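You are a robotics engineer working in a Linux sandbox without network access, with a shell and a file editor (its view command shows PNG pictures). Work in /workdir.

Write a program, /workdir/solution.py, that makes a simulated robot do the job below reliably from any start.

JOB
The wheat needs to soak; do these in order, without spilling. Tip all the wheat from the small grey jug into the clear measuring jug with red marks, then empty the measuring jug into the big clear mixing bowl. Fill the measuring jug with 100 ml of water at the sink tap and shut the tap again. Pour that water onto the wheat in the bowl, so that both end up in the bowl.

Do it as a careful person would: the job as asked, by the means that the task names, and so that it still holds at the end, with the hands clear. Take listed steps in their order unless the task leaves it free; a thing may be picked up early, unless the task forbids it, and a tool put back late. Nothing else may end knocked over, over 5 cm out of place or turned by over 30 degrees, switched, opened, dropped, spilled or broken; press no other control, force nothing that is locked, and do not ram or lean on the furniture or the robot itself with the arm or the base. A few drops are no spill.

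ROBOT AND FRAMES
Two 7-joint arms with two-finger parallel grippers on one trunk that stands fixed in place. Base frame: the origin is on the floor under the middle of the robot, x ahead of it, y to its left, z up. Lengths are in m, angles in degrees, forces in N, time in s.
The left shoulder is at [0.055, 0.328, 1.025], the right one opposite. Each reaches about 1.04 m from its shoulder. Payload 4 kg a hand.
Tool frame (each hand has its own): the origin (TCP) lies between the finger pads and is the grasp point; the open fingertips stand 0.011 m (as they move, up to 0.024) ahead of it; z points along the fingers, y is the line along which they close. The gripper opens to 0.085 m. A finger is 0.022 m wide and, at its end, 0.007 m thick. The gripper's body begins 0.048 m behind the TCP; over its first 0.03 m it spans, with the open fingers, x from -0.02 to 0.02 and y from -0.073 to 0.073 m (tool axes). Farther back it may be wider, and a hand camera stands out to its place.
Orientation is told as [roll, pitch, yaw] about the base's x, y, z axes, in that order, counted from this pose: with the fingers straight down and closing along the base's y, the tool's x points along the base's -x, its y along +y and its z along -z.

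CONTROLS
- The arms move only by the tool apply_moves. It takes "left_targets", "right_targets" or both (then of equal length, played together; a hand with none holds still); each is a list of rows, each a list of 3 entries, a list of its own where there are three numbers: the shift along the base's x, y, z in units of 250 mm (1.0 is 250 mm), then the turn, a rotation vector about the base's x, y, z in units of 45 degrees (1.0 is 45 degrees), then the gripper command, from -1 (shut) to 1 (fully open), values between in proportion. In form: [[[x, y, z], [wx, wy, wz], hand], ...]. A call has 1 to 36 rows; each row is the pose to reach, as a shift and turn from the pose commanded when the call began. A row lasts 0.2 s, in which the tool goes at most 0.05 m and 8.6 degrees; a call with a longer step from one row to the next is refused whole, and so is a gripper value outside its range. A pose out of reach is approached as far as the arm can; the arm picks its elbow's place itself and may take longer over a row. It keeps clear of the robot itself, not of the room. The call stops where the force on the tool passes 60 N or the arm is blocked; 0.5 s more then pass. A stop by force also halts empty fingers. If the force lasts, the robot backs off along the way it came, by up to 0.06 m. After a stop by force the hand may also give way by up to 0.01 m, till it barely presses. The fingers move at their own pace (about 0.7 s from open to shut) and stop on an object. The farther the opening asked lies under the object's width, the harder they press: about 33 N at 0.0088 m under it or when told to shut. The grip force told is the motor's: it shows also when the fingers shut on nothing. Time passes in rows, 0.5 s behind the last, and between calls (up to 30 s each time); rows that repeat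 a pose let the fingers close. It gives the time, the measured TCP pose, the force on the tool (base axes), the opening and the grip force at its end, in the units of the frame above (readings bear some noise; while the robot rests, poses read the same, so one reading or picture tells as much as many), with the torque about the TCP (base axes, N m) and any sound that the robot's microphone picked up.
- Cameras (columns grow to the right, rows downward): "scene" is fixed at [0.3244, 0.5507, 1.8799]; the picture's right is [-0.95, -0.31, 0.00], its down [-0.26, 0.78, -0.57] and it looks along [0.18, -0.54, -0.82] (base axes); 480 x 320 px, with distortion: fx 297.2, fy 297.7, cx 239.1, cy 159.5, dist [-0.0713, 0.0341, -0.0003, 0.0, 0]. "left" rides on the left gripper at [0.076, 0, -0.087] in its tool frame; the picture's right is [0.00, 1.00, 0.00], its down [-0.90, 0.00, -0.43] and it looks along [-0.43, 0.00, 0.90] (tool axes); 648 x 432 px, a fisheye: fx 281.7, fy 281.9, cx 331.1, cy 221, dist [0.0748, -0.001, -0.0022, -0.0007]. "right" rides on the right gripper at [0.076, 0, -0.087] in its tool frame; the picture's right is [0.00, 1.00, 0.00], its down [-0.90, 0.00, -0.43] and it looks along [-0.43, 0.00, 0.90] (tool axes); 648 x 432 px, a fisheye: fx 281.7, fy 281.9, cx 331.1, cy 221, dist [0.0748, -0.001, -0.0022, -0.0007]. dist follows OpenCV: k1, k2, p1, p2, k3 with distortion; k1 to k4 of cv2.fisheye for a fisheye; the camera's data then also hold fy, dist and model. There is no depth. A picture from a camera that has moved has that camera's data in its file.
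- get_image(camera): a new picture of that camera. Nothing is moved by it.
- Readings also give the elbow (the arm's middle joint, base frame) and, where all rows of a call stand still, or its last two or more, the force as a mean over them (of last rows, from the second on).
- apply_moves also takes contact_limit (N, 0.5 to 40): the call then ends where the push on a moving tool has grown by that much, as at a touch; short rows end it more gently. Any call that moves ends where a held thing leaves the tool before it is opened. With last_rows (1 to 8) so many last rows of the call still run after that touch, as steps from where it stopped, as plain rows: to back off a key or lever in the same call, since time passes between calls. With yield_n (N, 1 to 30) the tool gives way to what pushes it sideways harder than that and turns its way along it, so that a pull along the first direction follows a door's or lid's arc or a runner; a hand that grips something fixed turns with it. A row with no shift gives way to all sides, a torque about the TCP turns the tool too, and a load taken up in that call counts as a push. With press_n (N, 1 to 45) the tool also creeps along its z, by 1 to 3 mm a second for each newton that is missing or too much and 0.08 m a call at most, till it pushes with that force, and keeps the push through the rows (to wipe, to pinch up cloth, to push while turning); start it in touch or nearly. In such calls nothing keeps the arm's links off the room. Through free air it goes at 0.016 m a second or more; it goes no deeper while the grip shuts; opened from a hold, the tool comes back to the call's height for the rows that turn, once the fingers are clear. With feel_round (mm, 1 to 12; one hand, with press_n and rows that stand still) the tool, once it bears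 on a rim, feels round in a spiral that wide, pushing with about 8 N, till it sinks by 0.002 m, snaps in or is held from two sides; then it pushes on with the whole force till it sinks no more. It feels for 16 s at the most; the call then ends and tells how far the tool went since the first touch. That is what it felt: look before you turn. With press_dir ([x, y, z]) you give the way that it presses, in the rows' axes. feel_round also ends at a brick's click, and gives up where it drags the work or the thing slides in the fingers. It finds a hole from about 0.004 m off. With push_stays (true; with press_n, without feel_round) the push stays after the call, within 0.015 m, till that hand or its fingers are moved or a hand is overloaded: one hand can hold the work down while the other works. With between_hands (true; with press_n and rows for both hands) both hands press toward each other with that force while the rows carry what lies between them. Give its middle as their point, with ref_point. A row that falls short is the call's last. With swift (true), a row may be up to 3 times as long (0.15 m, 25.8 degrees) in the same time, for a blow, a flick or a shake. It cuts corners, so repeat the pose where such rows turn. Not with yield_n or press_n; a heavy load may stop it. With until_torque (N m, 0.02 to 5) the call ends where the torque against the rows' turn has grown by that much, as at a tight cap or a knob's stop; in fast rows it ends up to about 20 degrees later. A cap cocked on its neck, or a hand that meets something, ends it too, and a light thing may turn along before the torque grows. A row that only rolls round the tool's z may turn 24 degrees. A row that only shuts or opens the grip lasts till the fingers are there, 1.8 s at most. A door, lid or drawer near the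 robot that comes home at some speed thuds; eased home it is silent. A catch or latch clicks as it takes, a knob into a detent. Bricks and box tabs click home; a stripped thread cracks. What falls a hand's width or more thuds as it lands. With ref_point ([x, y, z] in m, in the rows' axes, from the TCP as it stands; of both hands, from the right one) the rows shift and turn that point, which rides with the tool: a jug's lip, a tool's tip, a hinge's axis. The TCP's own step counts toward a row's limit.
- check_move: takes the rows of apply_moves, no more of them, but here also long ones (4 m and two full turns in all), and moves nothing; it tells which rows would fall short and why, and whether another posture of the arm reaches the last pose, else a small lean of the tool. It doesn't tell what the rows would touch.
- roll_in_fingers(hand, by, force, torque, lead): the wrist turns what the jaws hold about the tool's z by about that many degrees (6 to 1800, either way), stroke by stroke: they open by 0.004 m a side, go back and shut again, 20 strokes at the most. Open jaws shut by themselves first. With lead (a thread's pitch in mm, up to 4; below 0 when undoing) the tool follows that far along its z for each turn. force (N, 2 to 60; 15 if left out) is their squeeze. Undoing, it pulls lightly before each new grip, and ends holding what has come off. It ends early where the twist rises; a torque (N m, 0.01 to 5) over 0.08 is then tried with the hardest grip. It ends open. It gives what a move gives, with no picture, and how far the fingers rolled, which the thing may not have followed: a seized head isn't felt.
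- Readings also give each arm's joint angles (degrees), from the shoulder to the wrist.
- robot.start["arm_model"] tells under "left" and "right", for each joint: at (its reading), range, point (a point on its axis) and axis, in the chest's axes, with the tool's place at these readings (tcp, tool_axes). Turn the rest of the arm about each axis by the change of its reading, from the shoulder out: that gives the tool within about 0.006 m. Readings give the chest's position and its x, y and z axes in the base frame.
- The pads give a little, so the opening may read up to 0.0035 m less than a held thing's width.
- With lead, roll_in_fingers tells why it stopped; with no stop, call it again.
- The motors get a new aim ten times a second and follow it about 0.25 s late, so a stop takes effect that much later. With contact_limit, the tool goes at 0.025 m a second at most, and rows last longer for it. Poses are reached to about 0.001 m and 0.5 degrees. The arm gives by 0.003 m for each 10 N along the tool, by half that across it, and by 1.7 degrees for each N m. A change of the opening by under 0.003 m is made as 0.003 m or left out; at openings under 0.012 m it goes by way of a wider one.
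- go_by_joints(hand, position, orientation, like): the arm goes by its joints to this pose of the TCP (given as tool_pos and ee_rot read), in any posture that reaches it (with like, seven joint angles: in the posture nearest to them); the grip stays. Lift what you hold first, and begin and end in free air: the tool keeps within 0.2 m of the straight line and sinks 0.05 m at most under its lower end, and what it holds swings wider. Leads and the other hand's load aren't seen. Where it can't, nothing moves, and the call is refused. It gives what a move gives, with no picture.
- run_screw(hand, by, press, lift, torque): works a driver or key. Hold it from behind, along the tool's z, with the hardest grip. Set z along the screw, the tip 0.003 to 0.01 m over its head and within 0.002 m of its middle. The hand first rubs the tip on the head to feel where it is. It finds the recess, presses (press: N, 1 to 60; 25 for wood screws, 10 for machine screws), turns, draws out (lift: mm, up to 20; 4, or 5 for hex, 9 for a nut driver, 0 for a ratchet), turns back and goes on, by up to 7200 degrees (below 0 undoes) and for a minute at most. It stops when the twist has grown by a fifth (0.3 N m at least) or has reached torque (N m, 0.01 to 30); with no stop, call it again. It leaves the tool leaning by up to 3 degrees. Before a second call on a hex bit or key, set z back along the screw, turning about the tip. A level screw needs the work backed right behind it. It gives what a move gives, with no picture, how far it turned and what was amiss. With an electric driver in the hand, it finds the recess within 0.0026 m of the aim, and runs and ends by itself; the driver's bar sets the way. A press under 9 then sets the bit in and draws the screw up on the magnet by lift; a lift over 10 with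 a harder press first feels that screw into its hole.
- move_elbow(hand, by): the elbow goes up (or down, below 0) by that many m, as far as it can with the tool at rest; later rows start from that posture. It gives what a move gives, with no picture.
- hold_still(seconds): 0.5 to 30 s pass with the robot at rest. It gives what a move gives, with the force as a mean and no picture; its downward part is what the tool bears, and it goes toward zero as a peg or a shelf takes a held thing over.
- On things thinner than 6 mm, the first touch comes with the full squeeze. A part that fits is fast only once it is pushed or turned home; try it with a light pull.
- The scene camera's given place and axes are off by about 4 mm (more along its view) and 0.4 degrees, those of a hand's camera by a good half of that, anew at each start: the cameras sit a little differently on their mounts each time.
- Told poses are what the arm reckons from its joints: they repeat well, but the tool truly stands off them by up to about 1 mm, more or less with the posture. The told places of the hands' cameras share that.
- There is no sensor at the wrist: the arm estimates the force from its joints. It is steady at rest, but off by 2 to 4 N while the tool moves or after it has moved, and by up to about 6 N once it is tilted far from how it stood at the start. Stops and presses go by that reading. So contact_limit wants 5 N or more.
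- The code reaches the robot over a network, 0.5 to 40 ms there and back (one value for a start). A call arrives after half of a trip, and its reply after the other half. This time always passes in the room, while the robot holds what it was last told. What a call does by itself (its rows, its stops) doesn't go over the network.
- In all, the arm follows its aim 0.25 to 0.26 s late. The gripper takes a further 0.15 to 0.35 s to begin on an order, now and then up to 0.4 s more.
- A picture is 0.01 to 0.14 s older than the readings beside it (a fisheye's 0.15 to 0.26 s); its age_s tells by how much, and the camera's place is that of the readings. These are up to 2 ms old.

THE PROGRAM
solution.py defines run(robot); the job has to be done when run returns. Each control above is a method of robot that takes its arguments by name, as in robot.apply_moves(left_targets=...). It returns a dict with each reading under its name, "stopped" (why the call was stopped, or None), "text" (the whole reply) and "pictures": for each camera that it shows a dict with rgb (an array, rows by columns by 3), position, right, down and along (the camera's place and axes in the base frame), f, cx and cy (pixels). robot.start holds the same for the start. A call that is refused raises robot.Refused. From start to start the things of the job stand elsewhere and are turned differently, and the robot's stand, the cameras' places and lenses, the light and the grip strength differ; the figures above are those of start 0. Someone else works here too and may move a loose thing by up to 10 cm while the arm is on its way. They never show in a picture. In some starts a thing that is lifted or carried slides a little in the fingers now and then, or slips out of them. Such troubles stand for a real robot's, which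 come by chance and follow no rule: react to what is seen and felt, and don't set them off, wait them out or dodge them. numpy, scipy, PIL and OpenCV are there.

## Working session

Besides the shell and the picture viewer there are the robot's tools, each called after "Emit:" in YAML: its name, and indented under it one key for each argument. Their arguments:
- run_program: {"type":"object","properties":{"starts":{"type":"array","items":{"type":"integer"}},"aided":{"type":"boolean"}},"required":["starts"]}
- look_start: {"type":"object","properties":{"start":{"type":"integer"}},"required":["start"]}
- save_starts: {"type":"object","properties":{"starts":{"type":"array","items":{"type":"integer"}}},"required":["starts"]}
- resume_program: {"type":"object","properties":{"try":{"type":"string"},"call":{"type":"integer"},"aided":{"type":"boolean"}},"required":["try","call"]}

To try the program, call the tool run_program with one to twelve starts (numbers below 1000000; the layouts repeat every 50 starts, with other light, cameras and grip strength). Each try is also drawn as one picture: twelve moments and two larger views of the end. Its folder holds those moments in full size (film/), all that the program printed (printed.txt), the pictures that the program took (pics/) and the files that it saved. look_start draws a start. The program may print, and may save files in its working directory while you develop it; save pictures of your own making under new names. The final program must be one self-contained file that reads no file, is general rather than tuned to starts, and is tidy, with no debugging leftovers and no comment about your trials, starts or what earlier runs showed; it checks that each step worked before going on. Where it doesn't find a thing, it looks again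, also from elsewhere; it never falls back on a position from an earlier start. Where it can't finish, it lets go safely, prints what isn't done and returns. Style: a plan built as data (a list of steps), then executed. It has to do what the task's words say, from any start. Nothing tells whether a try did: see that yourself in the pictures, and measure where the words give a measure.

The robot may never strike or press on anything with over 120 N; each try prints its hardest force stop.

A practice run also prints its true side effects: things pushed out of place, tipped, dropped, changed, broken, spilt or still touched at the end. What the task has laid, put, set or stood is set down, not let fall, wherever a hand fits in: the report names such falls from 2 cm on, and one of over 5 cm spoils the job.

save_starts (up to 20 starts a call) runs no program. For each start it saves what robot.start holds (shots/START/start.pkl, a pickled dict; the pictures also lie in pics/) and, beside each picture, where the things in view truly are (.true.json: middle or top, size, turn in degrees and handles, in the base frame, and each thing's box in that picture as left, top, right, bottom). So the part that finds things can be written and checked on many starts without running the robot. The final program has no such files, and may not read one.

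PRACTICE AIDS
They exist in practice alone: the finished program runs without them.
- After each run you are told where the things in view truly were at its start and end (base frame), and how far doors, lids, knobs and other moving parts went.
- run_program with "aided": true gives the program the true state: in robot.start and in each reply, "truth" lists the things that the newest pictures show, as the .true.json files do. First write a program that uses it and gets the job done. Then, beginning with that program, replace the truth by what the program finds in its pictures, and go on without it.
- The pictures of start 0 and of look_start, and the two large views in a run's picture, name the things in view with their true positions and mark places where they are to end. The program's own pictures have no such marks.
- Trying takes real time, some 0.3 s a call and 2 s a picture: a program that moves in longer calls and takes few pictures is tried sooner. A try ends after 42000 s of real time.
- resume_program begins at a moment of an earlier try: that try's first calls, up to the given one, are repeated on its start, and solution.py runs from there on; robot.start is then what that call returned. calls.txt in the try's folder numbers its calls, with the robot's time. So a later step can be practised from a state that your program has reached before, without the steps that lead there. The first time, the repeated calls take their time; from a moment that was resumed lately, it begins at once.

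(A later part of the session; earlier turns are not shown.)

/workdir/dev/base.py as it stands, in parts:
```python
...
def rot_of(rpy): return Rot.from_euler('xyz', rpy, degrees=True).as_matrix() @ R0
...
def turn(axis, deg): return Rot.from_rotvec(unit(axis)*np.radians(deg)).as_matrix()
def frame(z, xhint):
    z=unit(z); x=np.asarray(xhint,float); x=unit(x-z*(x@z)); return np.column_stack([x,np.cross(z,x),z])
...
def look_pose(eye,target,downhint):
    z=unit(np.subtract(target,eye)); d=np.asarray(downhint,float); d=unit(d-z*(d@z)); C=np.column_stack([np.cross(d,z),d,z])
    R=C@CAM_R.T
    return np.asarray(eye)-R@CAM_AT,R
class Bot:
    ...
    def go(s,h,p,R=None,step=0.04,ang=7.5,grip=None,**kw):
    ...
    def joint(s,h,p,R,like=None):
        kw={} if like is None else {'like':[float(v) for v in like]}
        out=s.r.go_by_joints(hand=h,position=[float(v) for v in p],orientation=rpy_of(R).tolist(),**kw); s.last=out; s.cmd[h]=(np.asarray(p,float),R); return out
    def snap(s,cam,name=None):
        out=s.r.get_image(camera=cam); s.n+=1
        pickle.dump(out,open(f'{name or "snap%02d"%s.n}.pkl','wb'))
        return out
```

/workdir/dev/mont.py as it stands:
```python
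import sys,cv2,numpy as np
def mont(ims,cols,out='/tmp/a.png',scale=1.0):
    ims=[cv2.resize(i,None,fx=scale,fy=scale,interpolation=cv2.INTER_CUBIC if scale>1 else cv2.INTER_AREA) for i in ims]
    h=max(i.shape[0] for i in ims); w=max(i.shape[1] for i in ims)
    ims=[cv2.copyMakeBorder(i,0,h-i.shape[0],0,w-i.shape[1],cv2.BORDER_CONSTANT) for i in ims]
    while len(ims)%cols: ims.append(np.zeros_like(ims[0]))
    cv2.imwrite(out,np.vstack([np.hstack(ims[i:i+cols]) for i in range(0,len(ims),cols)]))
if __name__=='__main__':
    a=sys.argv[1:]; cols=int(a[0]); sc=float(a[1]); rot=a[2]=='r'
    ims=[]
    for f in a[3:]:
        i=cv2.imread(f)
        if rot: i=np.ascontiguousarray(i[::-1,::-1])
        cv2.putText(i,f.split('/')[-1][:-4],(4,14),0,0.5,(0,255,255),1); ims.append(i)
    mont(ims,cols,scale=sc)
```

View /tmp/b.png

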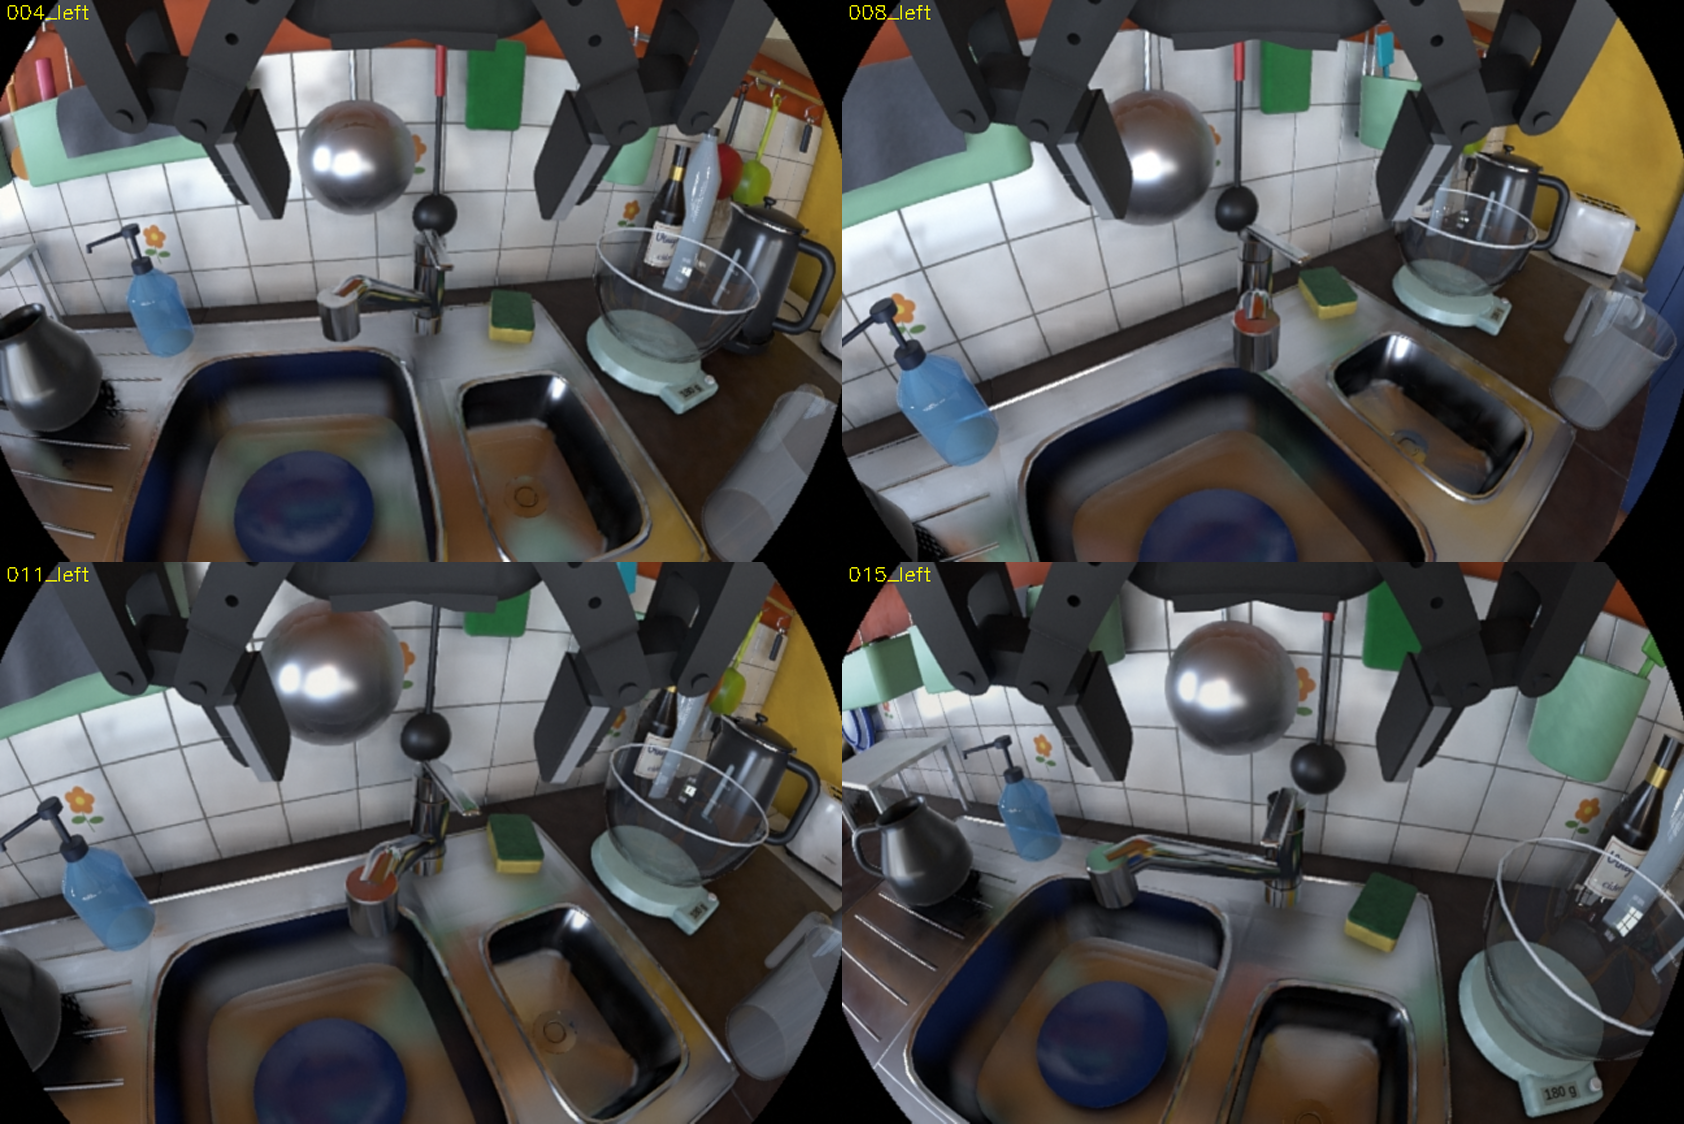

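View /tmp/a.png

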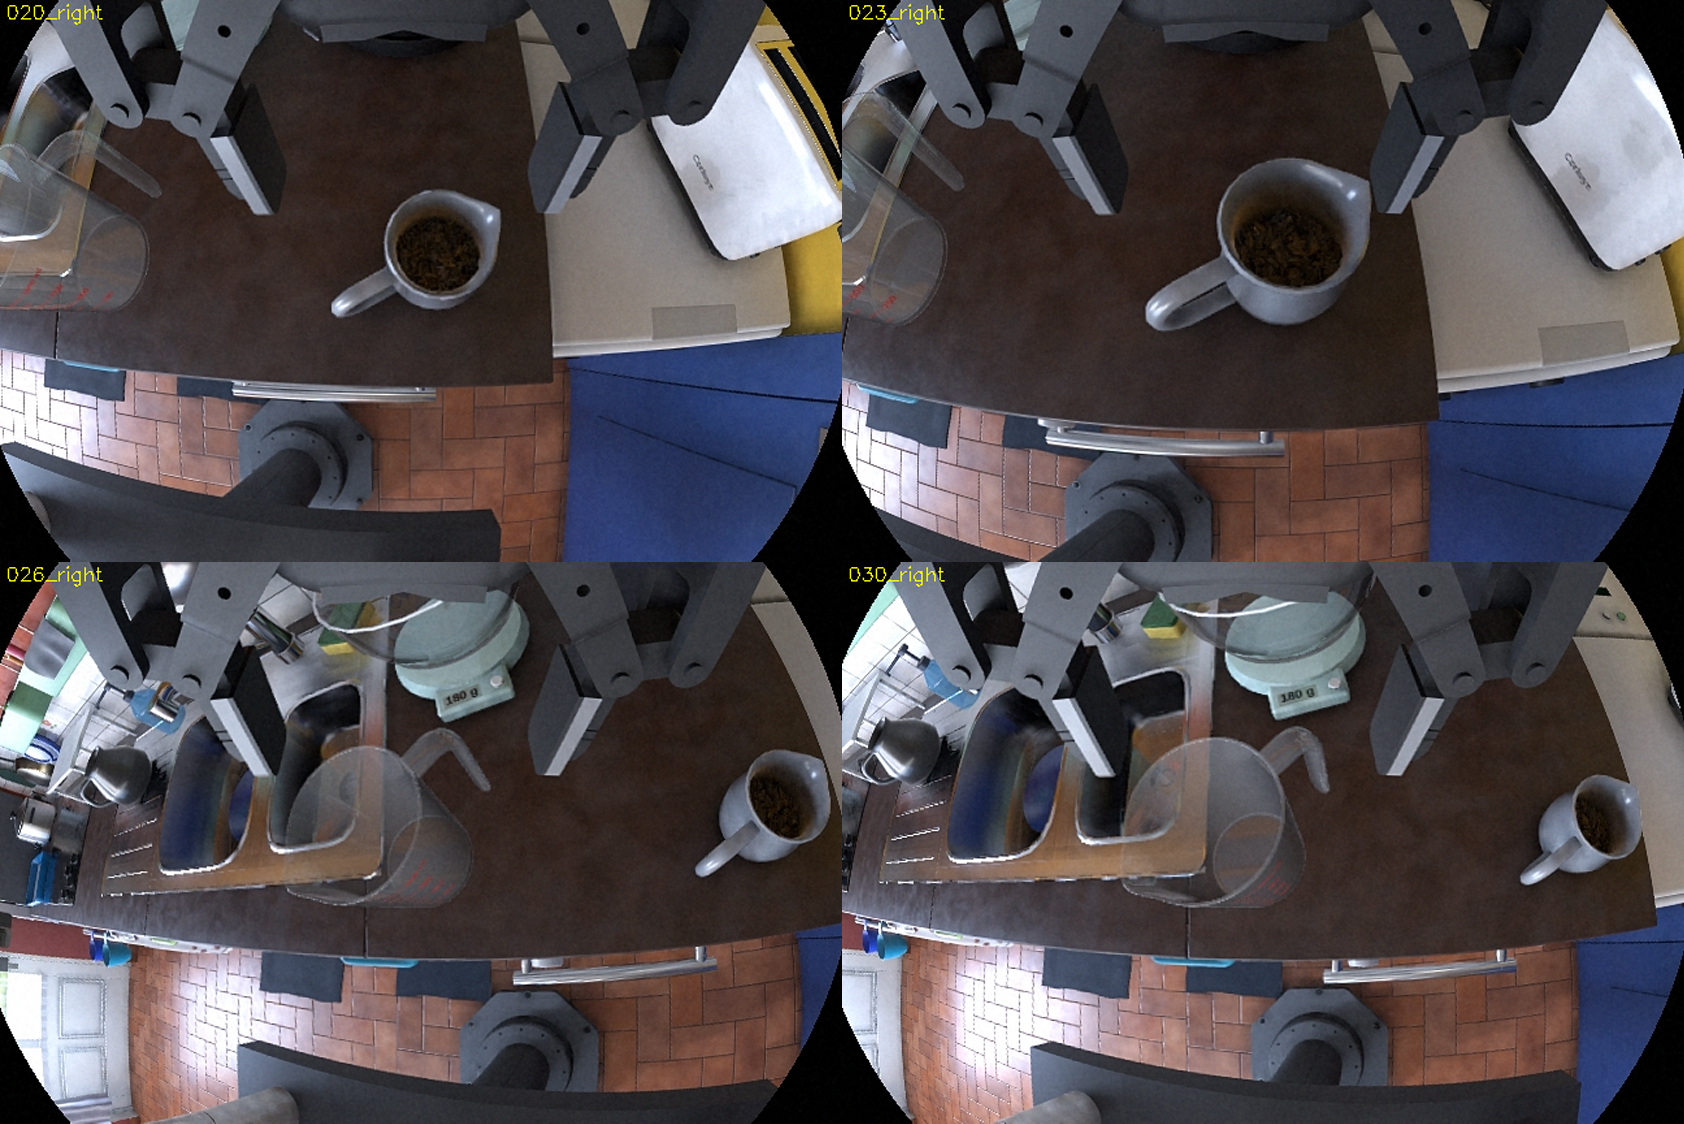

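```bash
cd /workdir
cat > dev/kin.py <<'E'
import numpy as np
from scipy.spatial.transform import Rotation as Rot
class Chain:
    def __init__(s,m,chest):
        s.q0=np.radians(m['at']); s.lim=np.radians(m['range']); s.P=np.array(m['point'])+chest; s.A=np.array(m['axis']); s.A/=np.linalg.norm(s.A,axis=1)[:,None]
        s.tcp=np.array(m['tcp'])+chest; s.T=np.array(m['tool_axes']).T
        s.K=np.array([np.cross(np.eye(3),a) for a in s.A]); s.K2=s.K@s.K
    def fk(s,q):
        q=np.atleast_2d(q); n=len(q); R=np.tile(np.eye(3),(n,1,1)); t=np.zeros((n,3)); P=np.zeros((n,7,3)); A=np.zeros((n,7,3))
        for j in range(7):
            P[:,j]=R@s.P[j]+t; A[:,j]=R@s.A[j]
            d=(q[:,j]-s.q0[j])[:,None,None]
            R=R@(np.eye(3)+np.sin(d)*s.K[j]+(1-np.cos(d))*s.K2[j]); t=P[:,j]-R@s.P[j]
        return R@s.tcp+t,R@s.T,P,A
    def ik(s,q,p,R,iters=30,damp=0.03,W=None):
        q=np.atleast_2d(q).copy(); W=np.ones(7) if W is None else W
        for i in range(iters):
            tp,tR,P,A=s.fk(q)
            e=np.concatenate([p-tp,0.3*Rot.from_matrix(R@tR.transpose(0,2,1)).as_rotvec()],1)
            if np.abs(e).max()<2e-4: break
            J=np.concatenate([np.cross(A,tp[:,None]-P),0.3*A],2).transpose(0,2,1)*W
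            dq=W*(J.transpose(0,2,1)@np.linalg.solve(J@J.transpose(0,2,1)+damp**2*np.eye(6),e[...,None]))[...,0]
            dq/=np.maximum(1,np.abs(dq).max(1,keepdims=True)/0.4)
            q=np.clip(q+dq,s.lim[:,0],s.lim[:,1])
        return q,np.linalg.norm(e,axis=1)
E
cat > /tmp/t.py <<'E'
import sys; sys.path.insert(0,'/workdir/dev')
from base import *; from kin import *
np.set_printoptions(precision=1,suppress=True,linewidth=150)
d=pickle.load(open('/workdir/shots/0/start.pkl','rb'))
for h,data in (('left',[([0.4204, 0.3301, 1.1996],[0.1,0,0],[-129.1, -21.2, -94.7, 68.9, -22.1, 107.8, -153.1]),([0.5602, 0.2832, 1.222],[0.1, -34.4, -8.4],[-110.9, -14.6, -91.0, 80.5, -30.2, 68.0, -152.2]),([0.6409, 0.3863, 1.217],[-0.1, -32.3, -35.1],[-170.4, -33.7, -108.7, 53.6, -66.7, 102.2, -109.4])]),
  ('right',[([0.4705, -0.3447, 1.0953],[0.0, 15.7, 0.1],[-150.0, -39.5, -105.7, 65.4, -29.3, 112.5, -144.9]),([0.4658, -0.3448, 1.0344],[0.2, 6.5, -0.1],[-141.0, -35.8, -103.2, 84.3, -31.0, 92.3, -143.1])])):
    c=Chain(d['arm_model'][h],np.array(d['chest position'])); q=c.q0[None]
    for p,e,qt in data:
        p=np.array(p);R=rot_of(e); p0,Ra,_,_=c.fk(q); rv=Rot.from_matrix(R@Ra[0].T).as_rotvec()
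        for t in np.linspace(0,1,11): q,err=c.ik(q,p0+(p-p0)*t,Rot.from_rotvec(rv*t).as_matrix()@Ra)
        print(np.degrees(q[0]),qt,(c.fk(np.radians(qt))[0]-p)*1000,(c.fk(np.radians(qt))[2][0,3]-c.fk(q)[2][0,3])*1000); q=np.radians([qt])
    np.set_printoptions(precision=3)
    print(c.fk(np.zeros(7)))
    np.set_printoptions(precision=1)
print([pickle.load(open(f'/workdir/shots/{s}/start.pkl','rb'))['right_tool_pos'] for s in range(0,50,7)])
print([pickle.load(open(f'/workdir/shots/{s}/start.pkl','rb'))['left_joint angles'] for s in range(0,50,12)])
E
python3 /tmp/t.py
```

```text
[-129.3  -20.7  -95.7   69.   -21.6  107.6 -153.7] [-129.1, -21.2, -94.7, 68.9, -22.1, 107.8, -153.1] [[0.3 0.2 0.2]] [ 1.9 -2.8 -1.4]
[-110.8  -15.6  -89.4   80.5  -31.7   68.7 -151.1] [-110.9, -14.6, -91.0, 80.5, -30.2, 68.0, -152.2] [[ 0.2 -0.5  0.4]] [-2.3  6.3  1.9]
[-173.9  -30.1 -121.    53.8  -58.3   97.4 -111.5] [-170.4, -33.7, -108.7, 53.6, -66.7, 102.2, -109.4] [[ 0.1 -0.8 -0.2]] [ 19.9 -15.4 -14.5]
(array([[0.06 , 0.328, 2.069]]), array([[[-1., -0.,  0.],
        [ 0., -1.,  0.],
        [ 0.,  0.,  1.]]]), array([[[0.06 , 0.33 , 0.896],
        [0.06 , 0.335, 1.025],
        [0.06 , 0.342, 1.235],
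        [0.06 , 0.335, 1.446],
        [0.06 , 0.329, 1.654],
        [0.06 , 0.329, 1.76 ],
        [0.06 , 0.328, 1.927]]]), array([[[ 0.,  0., -1.],
        [-0.,  1.,  0.],
        [ 0.,  0.,  1.],
        [ 0.,  1., -0.],
        [ 0.,  0.,  1.],
        [ 0.,  1.,  0.],
        [ 0.,  0.,  1.]]]))
[-150.4  -38.8 -107.5   65.4  -28.4  112.  -145.8] [-150.0, -39.5, -105.7, 65.4, -29.3, 112.5, -144.9] [[-0.1 -0.5  0. ]] [ 2.7  3.3 -3.4]
[-140.7  -36.4 -102.    84.4  -31.8   92.7 -142.4] [-141.0, -35.8, -103.2, 84.3, -31.0, 92.3, -143.1] [[ 0.1 -0.3  0.4]] [-2.1 -3.3  2.9]
(array([[ 0.06 , -0.329,  2.07 ]]), array([[[-1., -0.,  0.],
        [ 0., -1., -0.],
        [ 0., -0.,  1.]]]), array([[[ 0.06 , -0.33 ,  0.896],
        [ 0.06 , -0.336,  1.025],
        [ 0.06 , -0.342,  1.235],
        [ 0.06 , -0.336,  1.446],
        [ 0.06 , -0.329,  1.654],
        [ 0.06 , -0.329,  1.76 ],
        [ 0.06 , -0.329,  1.927]]]), array([[[ 0.,  0.,  1.],
        [-0.,  1.,  0.],
        [ 0.,  0., -1.],
        [ 0.,  1.,  0.],
        [-0.,  0., -1.],
        [ 0.,  1.,  0.],
        [-0.,  0., -1.]]]))
[[0.3732, -0.3357, 1.1292], [0.3739, -0.335, 1.1297], [0.3734, -0.3357, 1.129], [0.3741, -0.3357, 1.1295], [0.3738, -0.3351, 1.1294], [0.374, -0.3351, 1.1293], [0.3731, -0.3356, 1.1289], [0.3739, -0.3353, 1.1299]]
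[[-106.7, -15.3, -82.6, 89.8, -15.2, 92.1, -156.2], [106.0, -29.6, 68.9, 92.9, 27.8, 97.7, 144.1], [113.2, -37.8, 63.3, 92.8, 34.4, 103.8, 133.5], [104.3, -27.7, 70.1, 92.9, 26.1, 96.5, 146.7], [-109.1, -20.7, -77.5, 89.9, -20.2, 94.5, -149.4]]
```

```bash
cd /workdir
python3 - <<'E'
import pickle,numpy as np
for s in range(0,50,3):
    d=pickle.load(open(f'/workdir/shots/{s}/start.pkl','rb'))
    print(s,d['left_joint angles'],d['right_joint angles'],d['pictures']['left']['f'],d['pictures']['left']['cx'],d['pictures']['right']['f'])
E
cat > /tmp/t.py <<'E'
import sys; sys.path.insert(0,'/workdir/dev')
from base import *; from kin import *
np.set_printoptions(precision=0,suppress=True,linewidth=150)
d=pickle.load(open('/workdir/shots/3/start.pkl','rb'))
rng=np.random.default_rng(0)
def sols(h,p,R):
    c=Chain(d['arm_model'][h],np.array(d['chest position']))
    q=rng.uniform(c.lim[:,0],c.lim[:,1],(300,7))*0.8
    q,e=c.ik(q,np.array(p),R,iters=60)
    q=q[e<1e-3]; m=np.minimum(q-c.lim[:,0],c.lim[:,1]-q).min(1); el=c.fk(q)[2][:,3] if len(q) else None
    print(h,p,len(q))
    for i in np.argsort(-(el[:,2]+0.3*np.minimum(m,0.5)))[:3] if len(q) else []: print('   ',np.degrees(q[i]),el[i]*1000)
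def side(head,pitch,up=1):
    z=turn([0,0,1],head)@turn([0,1,0],pitch)@[1,0,0]; return frame(z,[0,0,up])
sols('right',[0.905,0.21,1.056],side(30,10))
sols('right',[0.905,0.21,1.056],side(20,20))
sols('right',[0.905,0.21,1.056],side(10,10))
sols('left',[0.745,0.35,0.96],side(-20,25))
sols('left',[0.42,-0.02,0.96],side(-45,25))
sols('left',[0.79,-0.13,1.16],side(-40,25))
E
python3 /tmp/t.py
```

```text
0 [-106.7, -15.3, -82.6, 89.8, -15.2, 92.1, -156.2] [-107.8, -17.9, -80.1, 89.9, -17.7, 93.2, -152.8] 281.7 331.1 281.7
3 [106.0, -29.6, 69.0, 92.9, 27.7, 97.8, 144.1] [-107.8, -17.7, -79.9, 89.9, -17.7, 93.2, -152.8] 281.7 331.1 281.7
6 [-109.1, -20.6, -77.6, 89.9, -20.2, 94.5, -149.3] [104.6, -28.0, 69.9, 92.8, 26.4, 96.7, 146.2] 281.7 331.1 281.7
9 [-106.4, -14.6, -83.4, 89.8, -14.5, 91.7, -157.3] [-108.3, -18.8, -79.4, 89.9, -18.5, 93.6, -151.6] 281.7 331.1 281.7
12 [106.0, -29.6, 68.9, 92.9, 27.8, 97.7, 144.1] [-107.8, -17.9, -80.1, 89.9, -17.7, 93.2, -152.7] 281.7 331.1 281.7
15 [108.0, -32.0, 67.3, 92.9, 29.7, 99.3, 141.1] [-108.3, -18.8, -79.3, 89.9, -18.5, 93.6, -151.6] 281.7 331.1 281.7
18 [106.0, -29.6, 68.9, 92.9, 27.8, 97.7, 144.1] [-107.8, -17.9, -80.0, 89.9, -17.8, 93.2, -152.7] 281.7 331.1 281.7
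21 [-109.5, -21.6, -76.6, 89.9, -21.2, 95.0, -148.0] [-107.8, -17.9, -80.1, 89.8, -17.7, 93.1, -152.8] 281.7 331.1 281.7
24 [113.2, -37.8, 63.3, 92.8, 34.4, 103.8, 133.5] [104.5, -28.1, 69.9, 92.9, 26.4, 96.7, 146.2] 281.7 331.1 281.7
27 [-109.5, -21.7, -76.6, 89.8, -21.2, 95.0, -148.0] [-107.9, -17.9, -80.0, 89.8, -17.7, 93.2, -152.7] 281.7 331.1 281.7
30 [-106.3, -13.5, -84.5, 89.8, -13.5, 91.5, -158.5] [104.3, -27.8, 70.1, 92.9, 26.2, 96.4, 146.7] 281.7 331.1 281.7
33 [-108.3, -19.1, -78.9, 89.9, -18.8, 93.7, -151.3] [104.6, -28.1, 69.9, 92.8, 26.4, 96.7, 146.1] 281.7 331.1 281.7
36 [104.3, -27.7, 70.1, 92.9, 26.1, 96.5, 146.7] [104.4, -27.7, 70.1, 92.9, 26.2, 96.5, 146.6] 281.7 331.1 281.7
39 [-108.4, -19.8, -78.2, 89.9, -19.3, 93.8, -150.5] [80.7, -7.4, 74.3, 93.0, 7.1, 89.1, 173.3] 281.7 331.1 281.7
42 [-109.7, -22.0, -76.4, 89.9, -21.4, 95.1, -147.7] [-108.3, -18.8, -79.3, 89.9, -18.5, 93.6, -151.7] 281.7 331.1 281.7
45 [-109.7, -21.9, -76.4, 89.9, -21.4, 95.1, -147.7] [-108.3, -18.8, -79.3, 89.9, -18.5, 93.6, -151.7] 281.7 331.1 281.7
48 [-109.1, -20.7, -77.5, 89.9, -20.2, 94.5, -149.4] [104.5, -27.9, 69.8, 93.0, 26.3, 96.7, 146.3] 281.7 331.1 281.7
right [0.905, 0.21, 1.056] 206
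    [ 34.  68.   3.  34. -46.  -4.  43.] [ 386. -113. 1179.]
    [ 35.  68.   4.  34. -46.  -4.  41.] [ 386. -112. 1179.]
    [ 35.  68.   4.  34. -45.  -3.  41.] [ 385. -112. 1179.]
right [0.905, 0.21, 1.056] 205
    [-146.  -77.  146.    7. -114.  -32.  145.] [ 389.  -86. 1121.]
    [-146.  -77.  143.    7. -110.  -32.  144.] [ 390.  -86. 1120.]
    [-146.  -77.  145.    7.   67.   32.  -35.] [ 389.  -85. 1120.]
right [0.905, 0.21, 1.056] 90
    [-141.  -82.  163.    3.  -99.  -34.  114.] [ 370.  -51. 1083.]
    [-140.  -82.  165.    3. -101.  -34.  114.] [ 370.  -51. 1082.]
    [-140.  -83.  162.    3.  -98.  -34.  115.] [ 370.  -51. 1081.]
left [0.745, 0.35, 0.96] 254
    [-15.  39.   1. 108.  54. -41. -30.] [ 313.  403. 1353.]
    [-11.  39.   6. 108.  55. -44. -33.] [ 318.  386. 1353.]
    [-11.  39.   7. 108.  55. -44. -33.] [ 318.  384. 1352.]
left [0.42, -0.02, 0.96] 0
left [0.79, -0.13, 1.16] 208
    [ 30.  41.   3.  59. -39.  20.  41.] [ 302.  197. 1342.]
    [ 29.  41.   2.  58. -37.  20.  39.] [ 303.  200. 1342.]
    [  29.   41.    1.   58.  145.  -19. -142.] [ 304.  201. 1342.]
```

```bash
cd /workdir; cat > dev/explore.py <<'E'
def side(head,pitch,up=1):
    z=turn([0,0,1],head)@turn([0,1,0],pitch)@[1,0,0]; return frame(z,[0,0,up])
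def natural(b,h,p,R):
    c=b.chain[h]; rng=np.random.default_rng(0)
    q=rng.uniform(c.lim[:,0],c.lim[:,1],(200,7))*0.8; q[:,0]*=0.4; q[:,2]*=0.4
    q,e=c.ik(q,np.array(p),R,iters=60); q=q[e<1e-3]
    if not len(q): return None
    m=np.minimum(q-c.lim[:,0],c.lim[:,1]-q).min(1); el=c.fk(q)[2][:,3]
    cur=np.radians(b.last[h+'_joint angles'])
    return np.degrees(q[np.argmax(el[:,2]+0.3*np.minimum(m,0.5)-0.1*np.abs(q[:,[0,2]]).sum(1)-0.02*np.abs(q-cur).sum(1))])
def jump(b,h,p,R):
    q=natural(b,h,p,R)
    if q is None: print('no ik',h,p); return False
    t=b.last['t']
    try: o=b.joint(h,p,R,q)
    except b.r.Refused as e: print('refused',e); return False
    print('jump',h,np.round(p,3),np.round(q),o[h+'_joint angles'],o[h+'_tool_pos'],o['stopped'],round(o['t']-t,1)); return True
def view(b,h,eye,target,down,name,how='jump'):
    p,R=look_pose(eye,target,down)
    if how=='jump':
        if not jump(b,h,p,R): return
    else:
        o=b.go(h,p,R); print('go',np.round(p,3),o[h+'_tool_pos'],o[h+'_joint angles'])
    b.r.hold_still(seconds=0.5); b.snap(h,name)
def setup(robot):
    b=Bot(robot); b.chain={h:Chain(robot.start['arm_model'][h],np.array(robot.start['chest position'])) for h in ('left','right')}; return b
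E
cat dev/base.py dev/kin.py dev/explore.py > solution.py; cat >> solution.py <<'E'
def run(robot):
    b=setup(robot)
    U=[0,0,1];D=[0,0,-1]
    jump(b,'left',[0.42,0.36,1.2],side(0,60,-1)); jump(b,'right',[0.42,-0.36,1.2],side(0,60,-1))
    J=np.array([0.551,-0.073,0.975]);C=np.array([0.556,-0.406,0.94])
    view(b,'right',(0.32,-0.13,1.06),J,U,'j1','go')
    view(b,'right',(0.32,-0.10,0.985),J,U,'j2','go')
    view(b,'right',(0.36,-0.2,1.05),J,U,'j3','go')
    b.go('right',[0.45,-0.2,1.2])
    view(b,'right',(0.42,-0.12,1.25),J,U,'j4','go')
    view(b,'right',(0.50,-0.40,1.16),C,[1,0,0],'c1','go')
    view(b,'right',(0.42,-0.42,1.08),C,U,'c2','go')
    view(b,'right',(0.41,-0.50,1.0),C,U,'c3','go')
    b.go('right',[0.45,-0.45,1.2])
    b.go('right',[0.45,-0.25,1.25],side(30,40,-1))
    view(b,'left',(0.35,0.1,1.25),(0.35,-0.3,1.3),U,'h1','go')
    b.go('right',[0.45,-0.25,1.25],side(0,80,-1))
    b.r.hold_still(seconds=0.5); b.snap('left','h2')
    b.go('right',[0.45,-0.25,1.25],turn(U,60)@side(0,80,-1))
    b.r.hold_still(seconds=0.5); b.snap('left','h3')
    T=np.array([0.92,0.26,1.02])
    view(b,'left',(0.45,0.3,1.15),T,U,'t1','go')
    view(b,'left',(0.66,0.36,1.03),T,U,'t2','go')
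    view(b,'left',(0.68,0.50,1.05),T,U,'t3','go')
    view(b,'left',(0.66,0.16,1.08),T,U,'t4','go')
    view(b,'left',(0.72,0.12,1.05),T,U,'t5','go')
    view(b,'left',(0.7,0.24,1.16),T,U,'t6','go')
    view(b,'left',(0.45,0.3,1.15),(0.8,-0.1,1.4),U,'k1','go')
E
```

```text
(no output)
```

Emit:
run_program:
  starts: [3]
  aided: true

```text
start 3: the program ran to its end; ended at 69 s after 56 calls; force stops 0; side effects: none; picture: runs/005_start3/film.png
truly, at the start (base frame, m): wheat cup middle [0.55, -0.386, 0.941], turned 106.0 degrees; measuring jug middle [0.544, -0.047, 0.975], turned 105.0 degrees; weighing bowl middle [0.86, -0.1, 0.996], turned -90.0 degrees; dishwasher start button middle [0.482, -0.4, 0.771], slid to -0.0 (shut 0.0, open 0.002); dishwasher program dial middle [0.473, -0.15, 0.777], turned to 0.0 degrees (shut 0.0, open 240.0)
truly, at the end (base frame, m): wheat cup middle [0.55, -0.386, 0.941], turned 106.0 degrees; measuring jug middle [0.544, -0.047, 0.975], turned 105.0 degrees; weighing bowl middle [0.86, -0.1, 0.996], turned -90.0 degrees
truly, parts that move: dishwasher start button slides from 0 (shut) to 2 (open) mm: -0 at the start, -0 to -0 on the way, -0 at the end; dishwasher program dial turns from 0 (shut) to 240 (open) degrees: 0 at the start, 0 to 0 on the way, 0 at the end; dishwasher power button slides from 0 (shut) to 2 (open) mm: -0 at the start, -0 to -0 on the way, -0 at the end; tare button slides from 0 (shut) to 3 (open) mm: -0 at the start, -0 to -0 on the way, -0 at the end; kettle switch turns from 0 (shut) to 14 (open) degrees: 0 at the start, 0 to 0 on the way, 0 at the end; kettle lid turns from 0 (shut) to 82 (open) degrees: -0 at the start, -0 to -0 on the way, -0 at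 the end; washer lid turns from 0 (shut) to 95 (open) degrees: -0 at the start, -0 to -0 on the way, -0 at the end; toaster cancel button slides from 0 (shut) to 2 (open) mm: -0 at the start, -0 to -0 on the way, -0 at the end
jump left [0.42 0.36 1.2 ] [ 78. -31.  41.  99.  38.  80. 145.] [76.7, -30.8, 41.2, 98.9, 37.2, 79.3, 146.1] [0.4199, 0.3599, 1.2003] None 2.1
jump right [ 0.42 -0.36  1.2 ] [ -18.  -14.   -6.   98.   -8.   67. -167.] [-19.3, -14.4, -7.1, 97.6, -8.4, 67.5, -166.7] [0.4196, -0.3595, 1.1999] None 4.7
go [ 0.432 -0.102  1.052] [0.4312, -0.1029, 1.0519] [-52.7, -27.7, -69.8, 125.4, -46.1, 24.3, -155.7]
go [ 0.432 -0.087  1.011] [0.4319, -0.0865, 1.0113] [-68.2, -23.3, -113.8, 139.1, -57.1, -26.2, -166.3]
go [ 0.456 -0.136  1.045] [0.4552, -0.1354, 1.0445] [-65.7, 24.6, -105.5, 129.6, -106.7, -22.4, -59.3]
go [ 0.493 -0.094  1.165] [0.4929, -0.0938, 1.1647] [1.7, 38.3, -72.3, 50.3, -139.9, -110.0, -33.7]
go [ 0.557 -0.403  1.06 ] [0.5574, -0.4035, 1.0587] [-30.4, 48.7, -66.9, 53.0, -138.0, -110.5, -18.6]
go [ 0.519 -0.41   1.022] [0.5193, -0.4094, 1.0226] [-67.1, 36.9, -87.1, 100.1, -135.2, -63.0, -23.1]
go [ 0.507 -0.438  0.993] [0.5065, -0.4374, 0.9932] [-90.2, 64.7, -102.0, 115.9, -122.8, -43.8, 6.9]
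go [ 0.35  -0.007  1.295] [0.3502, -0.0075, 1.2941] [146.8, -65.8, 39.3, 102.9, 53.4, 55.4, 173.7]
go [0.565 0.29  1.15 ] [0.5646, 0.2907, 1.1508] [108.1, -37.1, 62.5, 112.2, 74.0, 57.7, 118.6]
go [0.765 0.32  1.057] [0.7646, 0.3193, 1.0566] [124.2, -64.0, 89.6, 99.3, 102.5, 31.5, 135.7]
go [0.76  0.42  1.071] [0.76, 0.4199, 1.0726] [128.6, -48.9, 134.9, 67.9, 151.6, -51.7, 83.8]
go [0.768 0.201 1.087] [0.7644, 0.2893, 1.0795] [174.9, -24.7, 174.6, 94.2, 148.0, -7.5, 36.1]
go [0.814 0.186 1.067] [0.7652, 0.2904, 1.0798] [174.7, -24.8, 174.5, 94.0, 148.0, -7.6, 36.2]
go [0.81  0.25  1.127] [0.7615, 0.3544, 1.1398] [154.3, -48.6, 154.4, 30.1, 164.1, -87.0, 35.9]
go [0.508 0.234 1.225] [0.4588, 0.3383, 1.2382] [99.7, -37.4, 117.1, 88.3, 133.9, -92.6, 124.8]
```

```bash
cd /workdir; cat > dev/cam.py <<'E'
import numpy as np, cv2, pickle
class View:
    def __init__(s,pic):
        s.rgb=pic['rgb']; s.eye=np.array(pic['position'],float); s.R=np.array([pic['right'],pic['down'],pic['along']],float)
        s.f=np.array([pic['f'],pic.get('fy',pic['f'])]); s.c=np.array([pic['cx'],pic['cy']]); s.k=np.array(pic['dist'],float); s.fish=pic['model']=='fisheye'
    def project(s,P):
        q=(np.asarray(P,float)-s.eye)@s.R.T; r=np.hypot(q[...,0],q[...,1])+1e-12; k=s.k
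        if s.fish:
            t=np.arctan2(r,q[...,2]); t2=t*t; g=t*(1+t2*(k[0]+t2*(k[1]+t2*(k[2]+t2*k[3]))))/r
        else:
            z=np.maximum(q[...,2],1e-3); r2=(r/z)**2; g=(1+r2*(k[0]+r2*k[1]))/z
        return q[...,:2]*g[...,None]*s.f+s.c
    def rays(s,uv):
        d=(np.asarray(uv,float)-s.c)/s.f; rd=np.linalg.norm(d,axis=-1)+1e-12; t=rd.copy(); k=s.k
        for i in range(12):
            t2=t*t; t=rd/((1+t2*(k[0]+t2*(k[1]+t2*(k[2]+t2*k[3])))) if s.fish else (1+t2*(k[0]+t2*k[1])))
        if not s.fish: t=np.arctan(t)
        return np.concatenate([d*(np.sin(t)/rd)[...,None],np.cos(t)[...,None]],-1)@s.R
    def sample(s,P,img=None,interp=cv2.INTER_LINEAR):
        uv=s.project(P).astype(np.float32); return cv2.remap(s.rgb if img is None else img,uv[...,0],uv[...,1],interp)
def load(f):
    d=pickle.load(open(f,'rb')); return View(list(d['pictures'].values())[0])
def plane(v,o,u,w,ur,wr,res=0.0004,grid=0.01,gain=1.0):
    a=np.arange(ur[0],ur[1],res); b=np.arange(wr[1],wr[0],-res)
    P=np.asarray(o)+a[None,:,None]*np.asarray(u,float)+b[:,None,None]*np.asarray(w,float)
    im=np.clip(v.sample(P,interp=cv2.INTER_CUBIC)[:,:,::-1]*gain,0,255).astype(np.uint8).copy()
    for x in np.arange(np.ceil(ur[0]/grid),ur[1]/grid):
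        for y in np.arange(np.ceil(wr[0]/grid),wr[1]/grid):
            c=(int((x*grid-ur[0])/res),int((wr[1]-y*grid)/res)); big=x%5==0 and y%5==0
            cv2.circle(im,c,2 if big else 1,(0,0,255) if big else (0,255,0),-1)
            if big: cv2.putText(im,f'{x*grid:.2f},{y*grid:.2f}',(c[0]+3,c[1]-3),0,0.35,(0,255,255),1)
    return im
E
cat > /tmp/t.py <<'E'
import sys; sys.path.insert(0,'/workdir/dev')
from cam import *; from mont import mont
r='/workdir/runs/005_start3/'
def ax(y): return np.array([np.cos(np.radians(y)),np.sin(np.radians(y)),0])
J=np.array([0.544,-0.047,0.903])-0.019*ax(105); C=np.array([0.55,-0.386,0.903])-0.019*ax(106)
ims=[plane(load(r+n+'.pkl'),J,ax(105),[0,0,1],(-0.09,0.13),(-0.02,0.17),gain=1.5) for n in ('j2','j1')]
ims+=[plane(load(r+'j4.pkl'),J+[0,0,0.145],ax(105),ax(195),(-0.09,0.13),(-0.09,0.1),gain=1.5)]
ims+=[plane(load(r+n+'.pkl'),C,ax(106),[0,0,1],(-0.06,0.1),(-0.02,0.11),res=0.0003,gain=1.5) for n in ('c3','c2')]
ims+=[plane(load(r+'c1.pkl'),C+[0,0,0.076],ax(106),ax(196),(-0.06,0.1),(-0.06,0.07),res=0.0003,gain=1.5)]
mont(ims,3)
E
python3 /tmp/t.py
```

```text
(no output)
```

View /tmp/a.png

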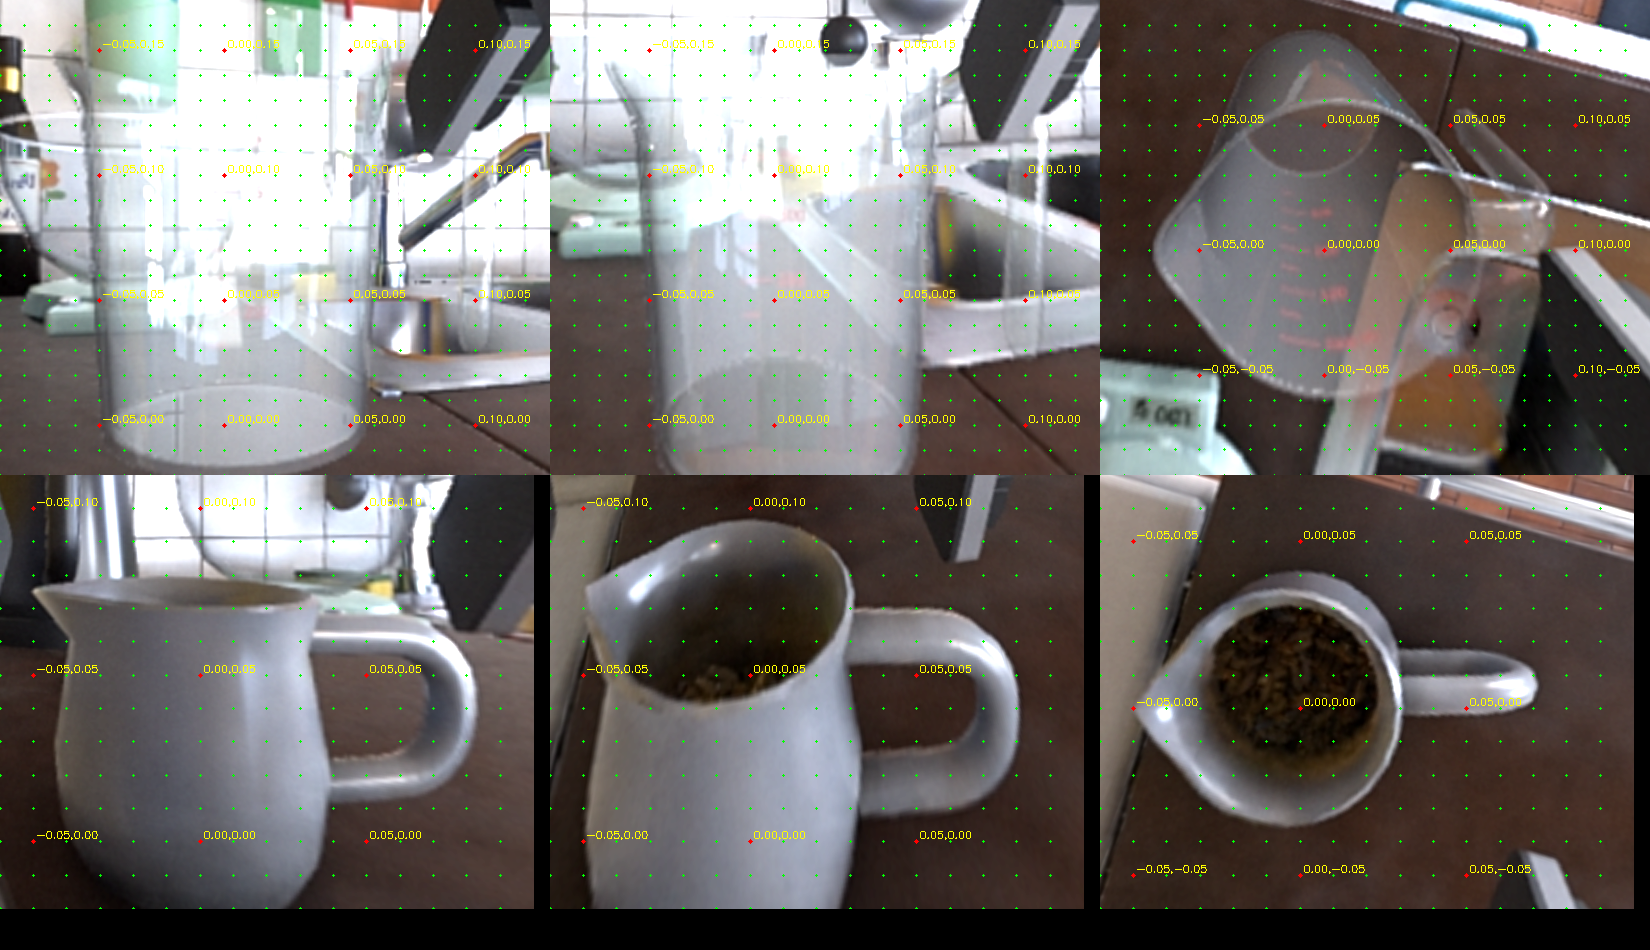

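```bash
cd /workdir; cat > /tmp/t.py <<'E'
import sys; sys.path.insert(0,'/workdir/dev')
from cam import *; from mont import mont; from base import *
r='/workdir/runs/005_start3/'
def side(head,pitch,up=1):
    z=turn([0,0,1],head)@turn([0,1,0],pitch)@[1,0,0]; return frame(z,[0,0,up])
R=side(0,80,-1); p=np.array([0.45,-0.25,1.25]); R2=turn([0,0,1],60)@R
ims=[plane(load(r+'h2.pkl'),p,R[:,0],-R[:,2],(-0.12,0.15),(-0.04,0.36),res=0.0008,gain=1.3),plane(load(r+'h3.pkl'),p,R2[:,1],-R2[:,2],(-0.14,0.13),(-0.04,0.36),res=0.0008,gain=1.3)]
def ax(y): return np.array([np.cos(np.radians(y)),np.sin(np.radians(y)),0])
T=np.array([0.99,0.21,1.0])
ims+=[plane(load(r+'t3.pkl'),T,[1,0,0],[0,0,1],(-0.13,0.05),(-0.1,0.1),res=0.0004),plane(load(r+'t6.pkl'),T+[0,0,0.058],[0,-1,0],[1,0,0],(-0.06,0.06),(-0.13,0.05),res=0.0004)]
mont(ims,4,'/tmp/b.png')
ims=[plane(load(r+n+'.pkl'),T,-ax(145),[0,0,1],(-0.23,0.05),(-0.1,0.1),res=0.0005) for n in ('t4','t1')]
ims+=[load(r+n+'.pkl').rgb[::-1,::-1,::-1] for n in ('t2','t6','k1','t3')]
mont(ims,3)
E
python3 /tmp/t.py
```

```text
(no output)
```

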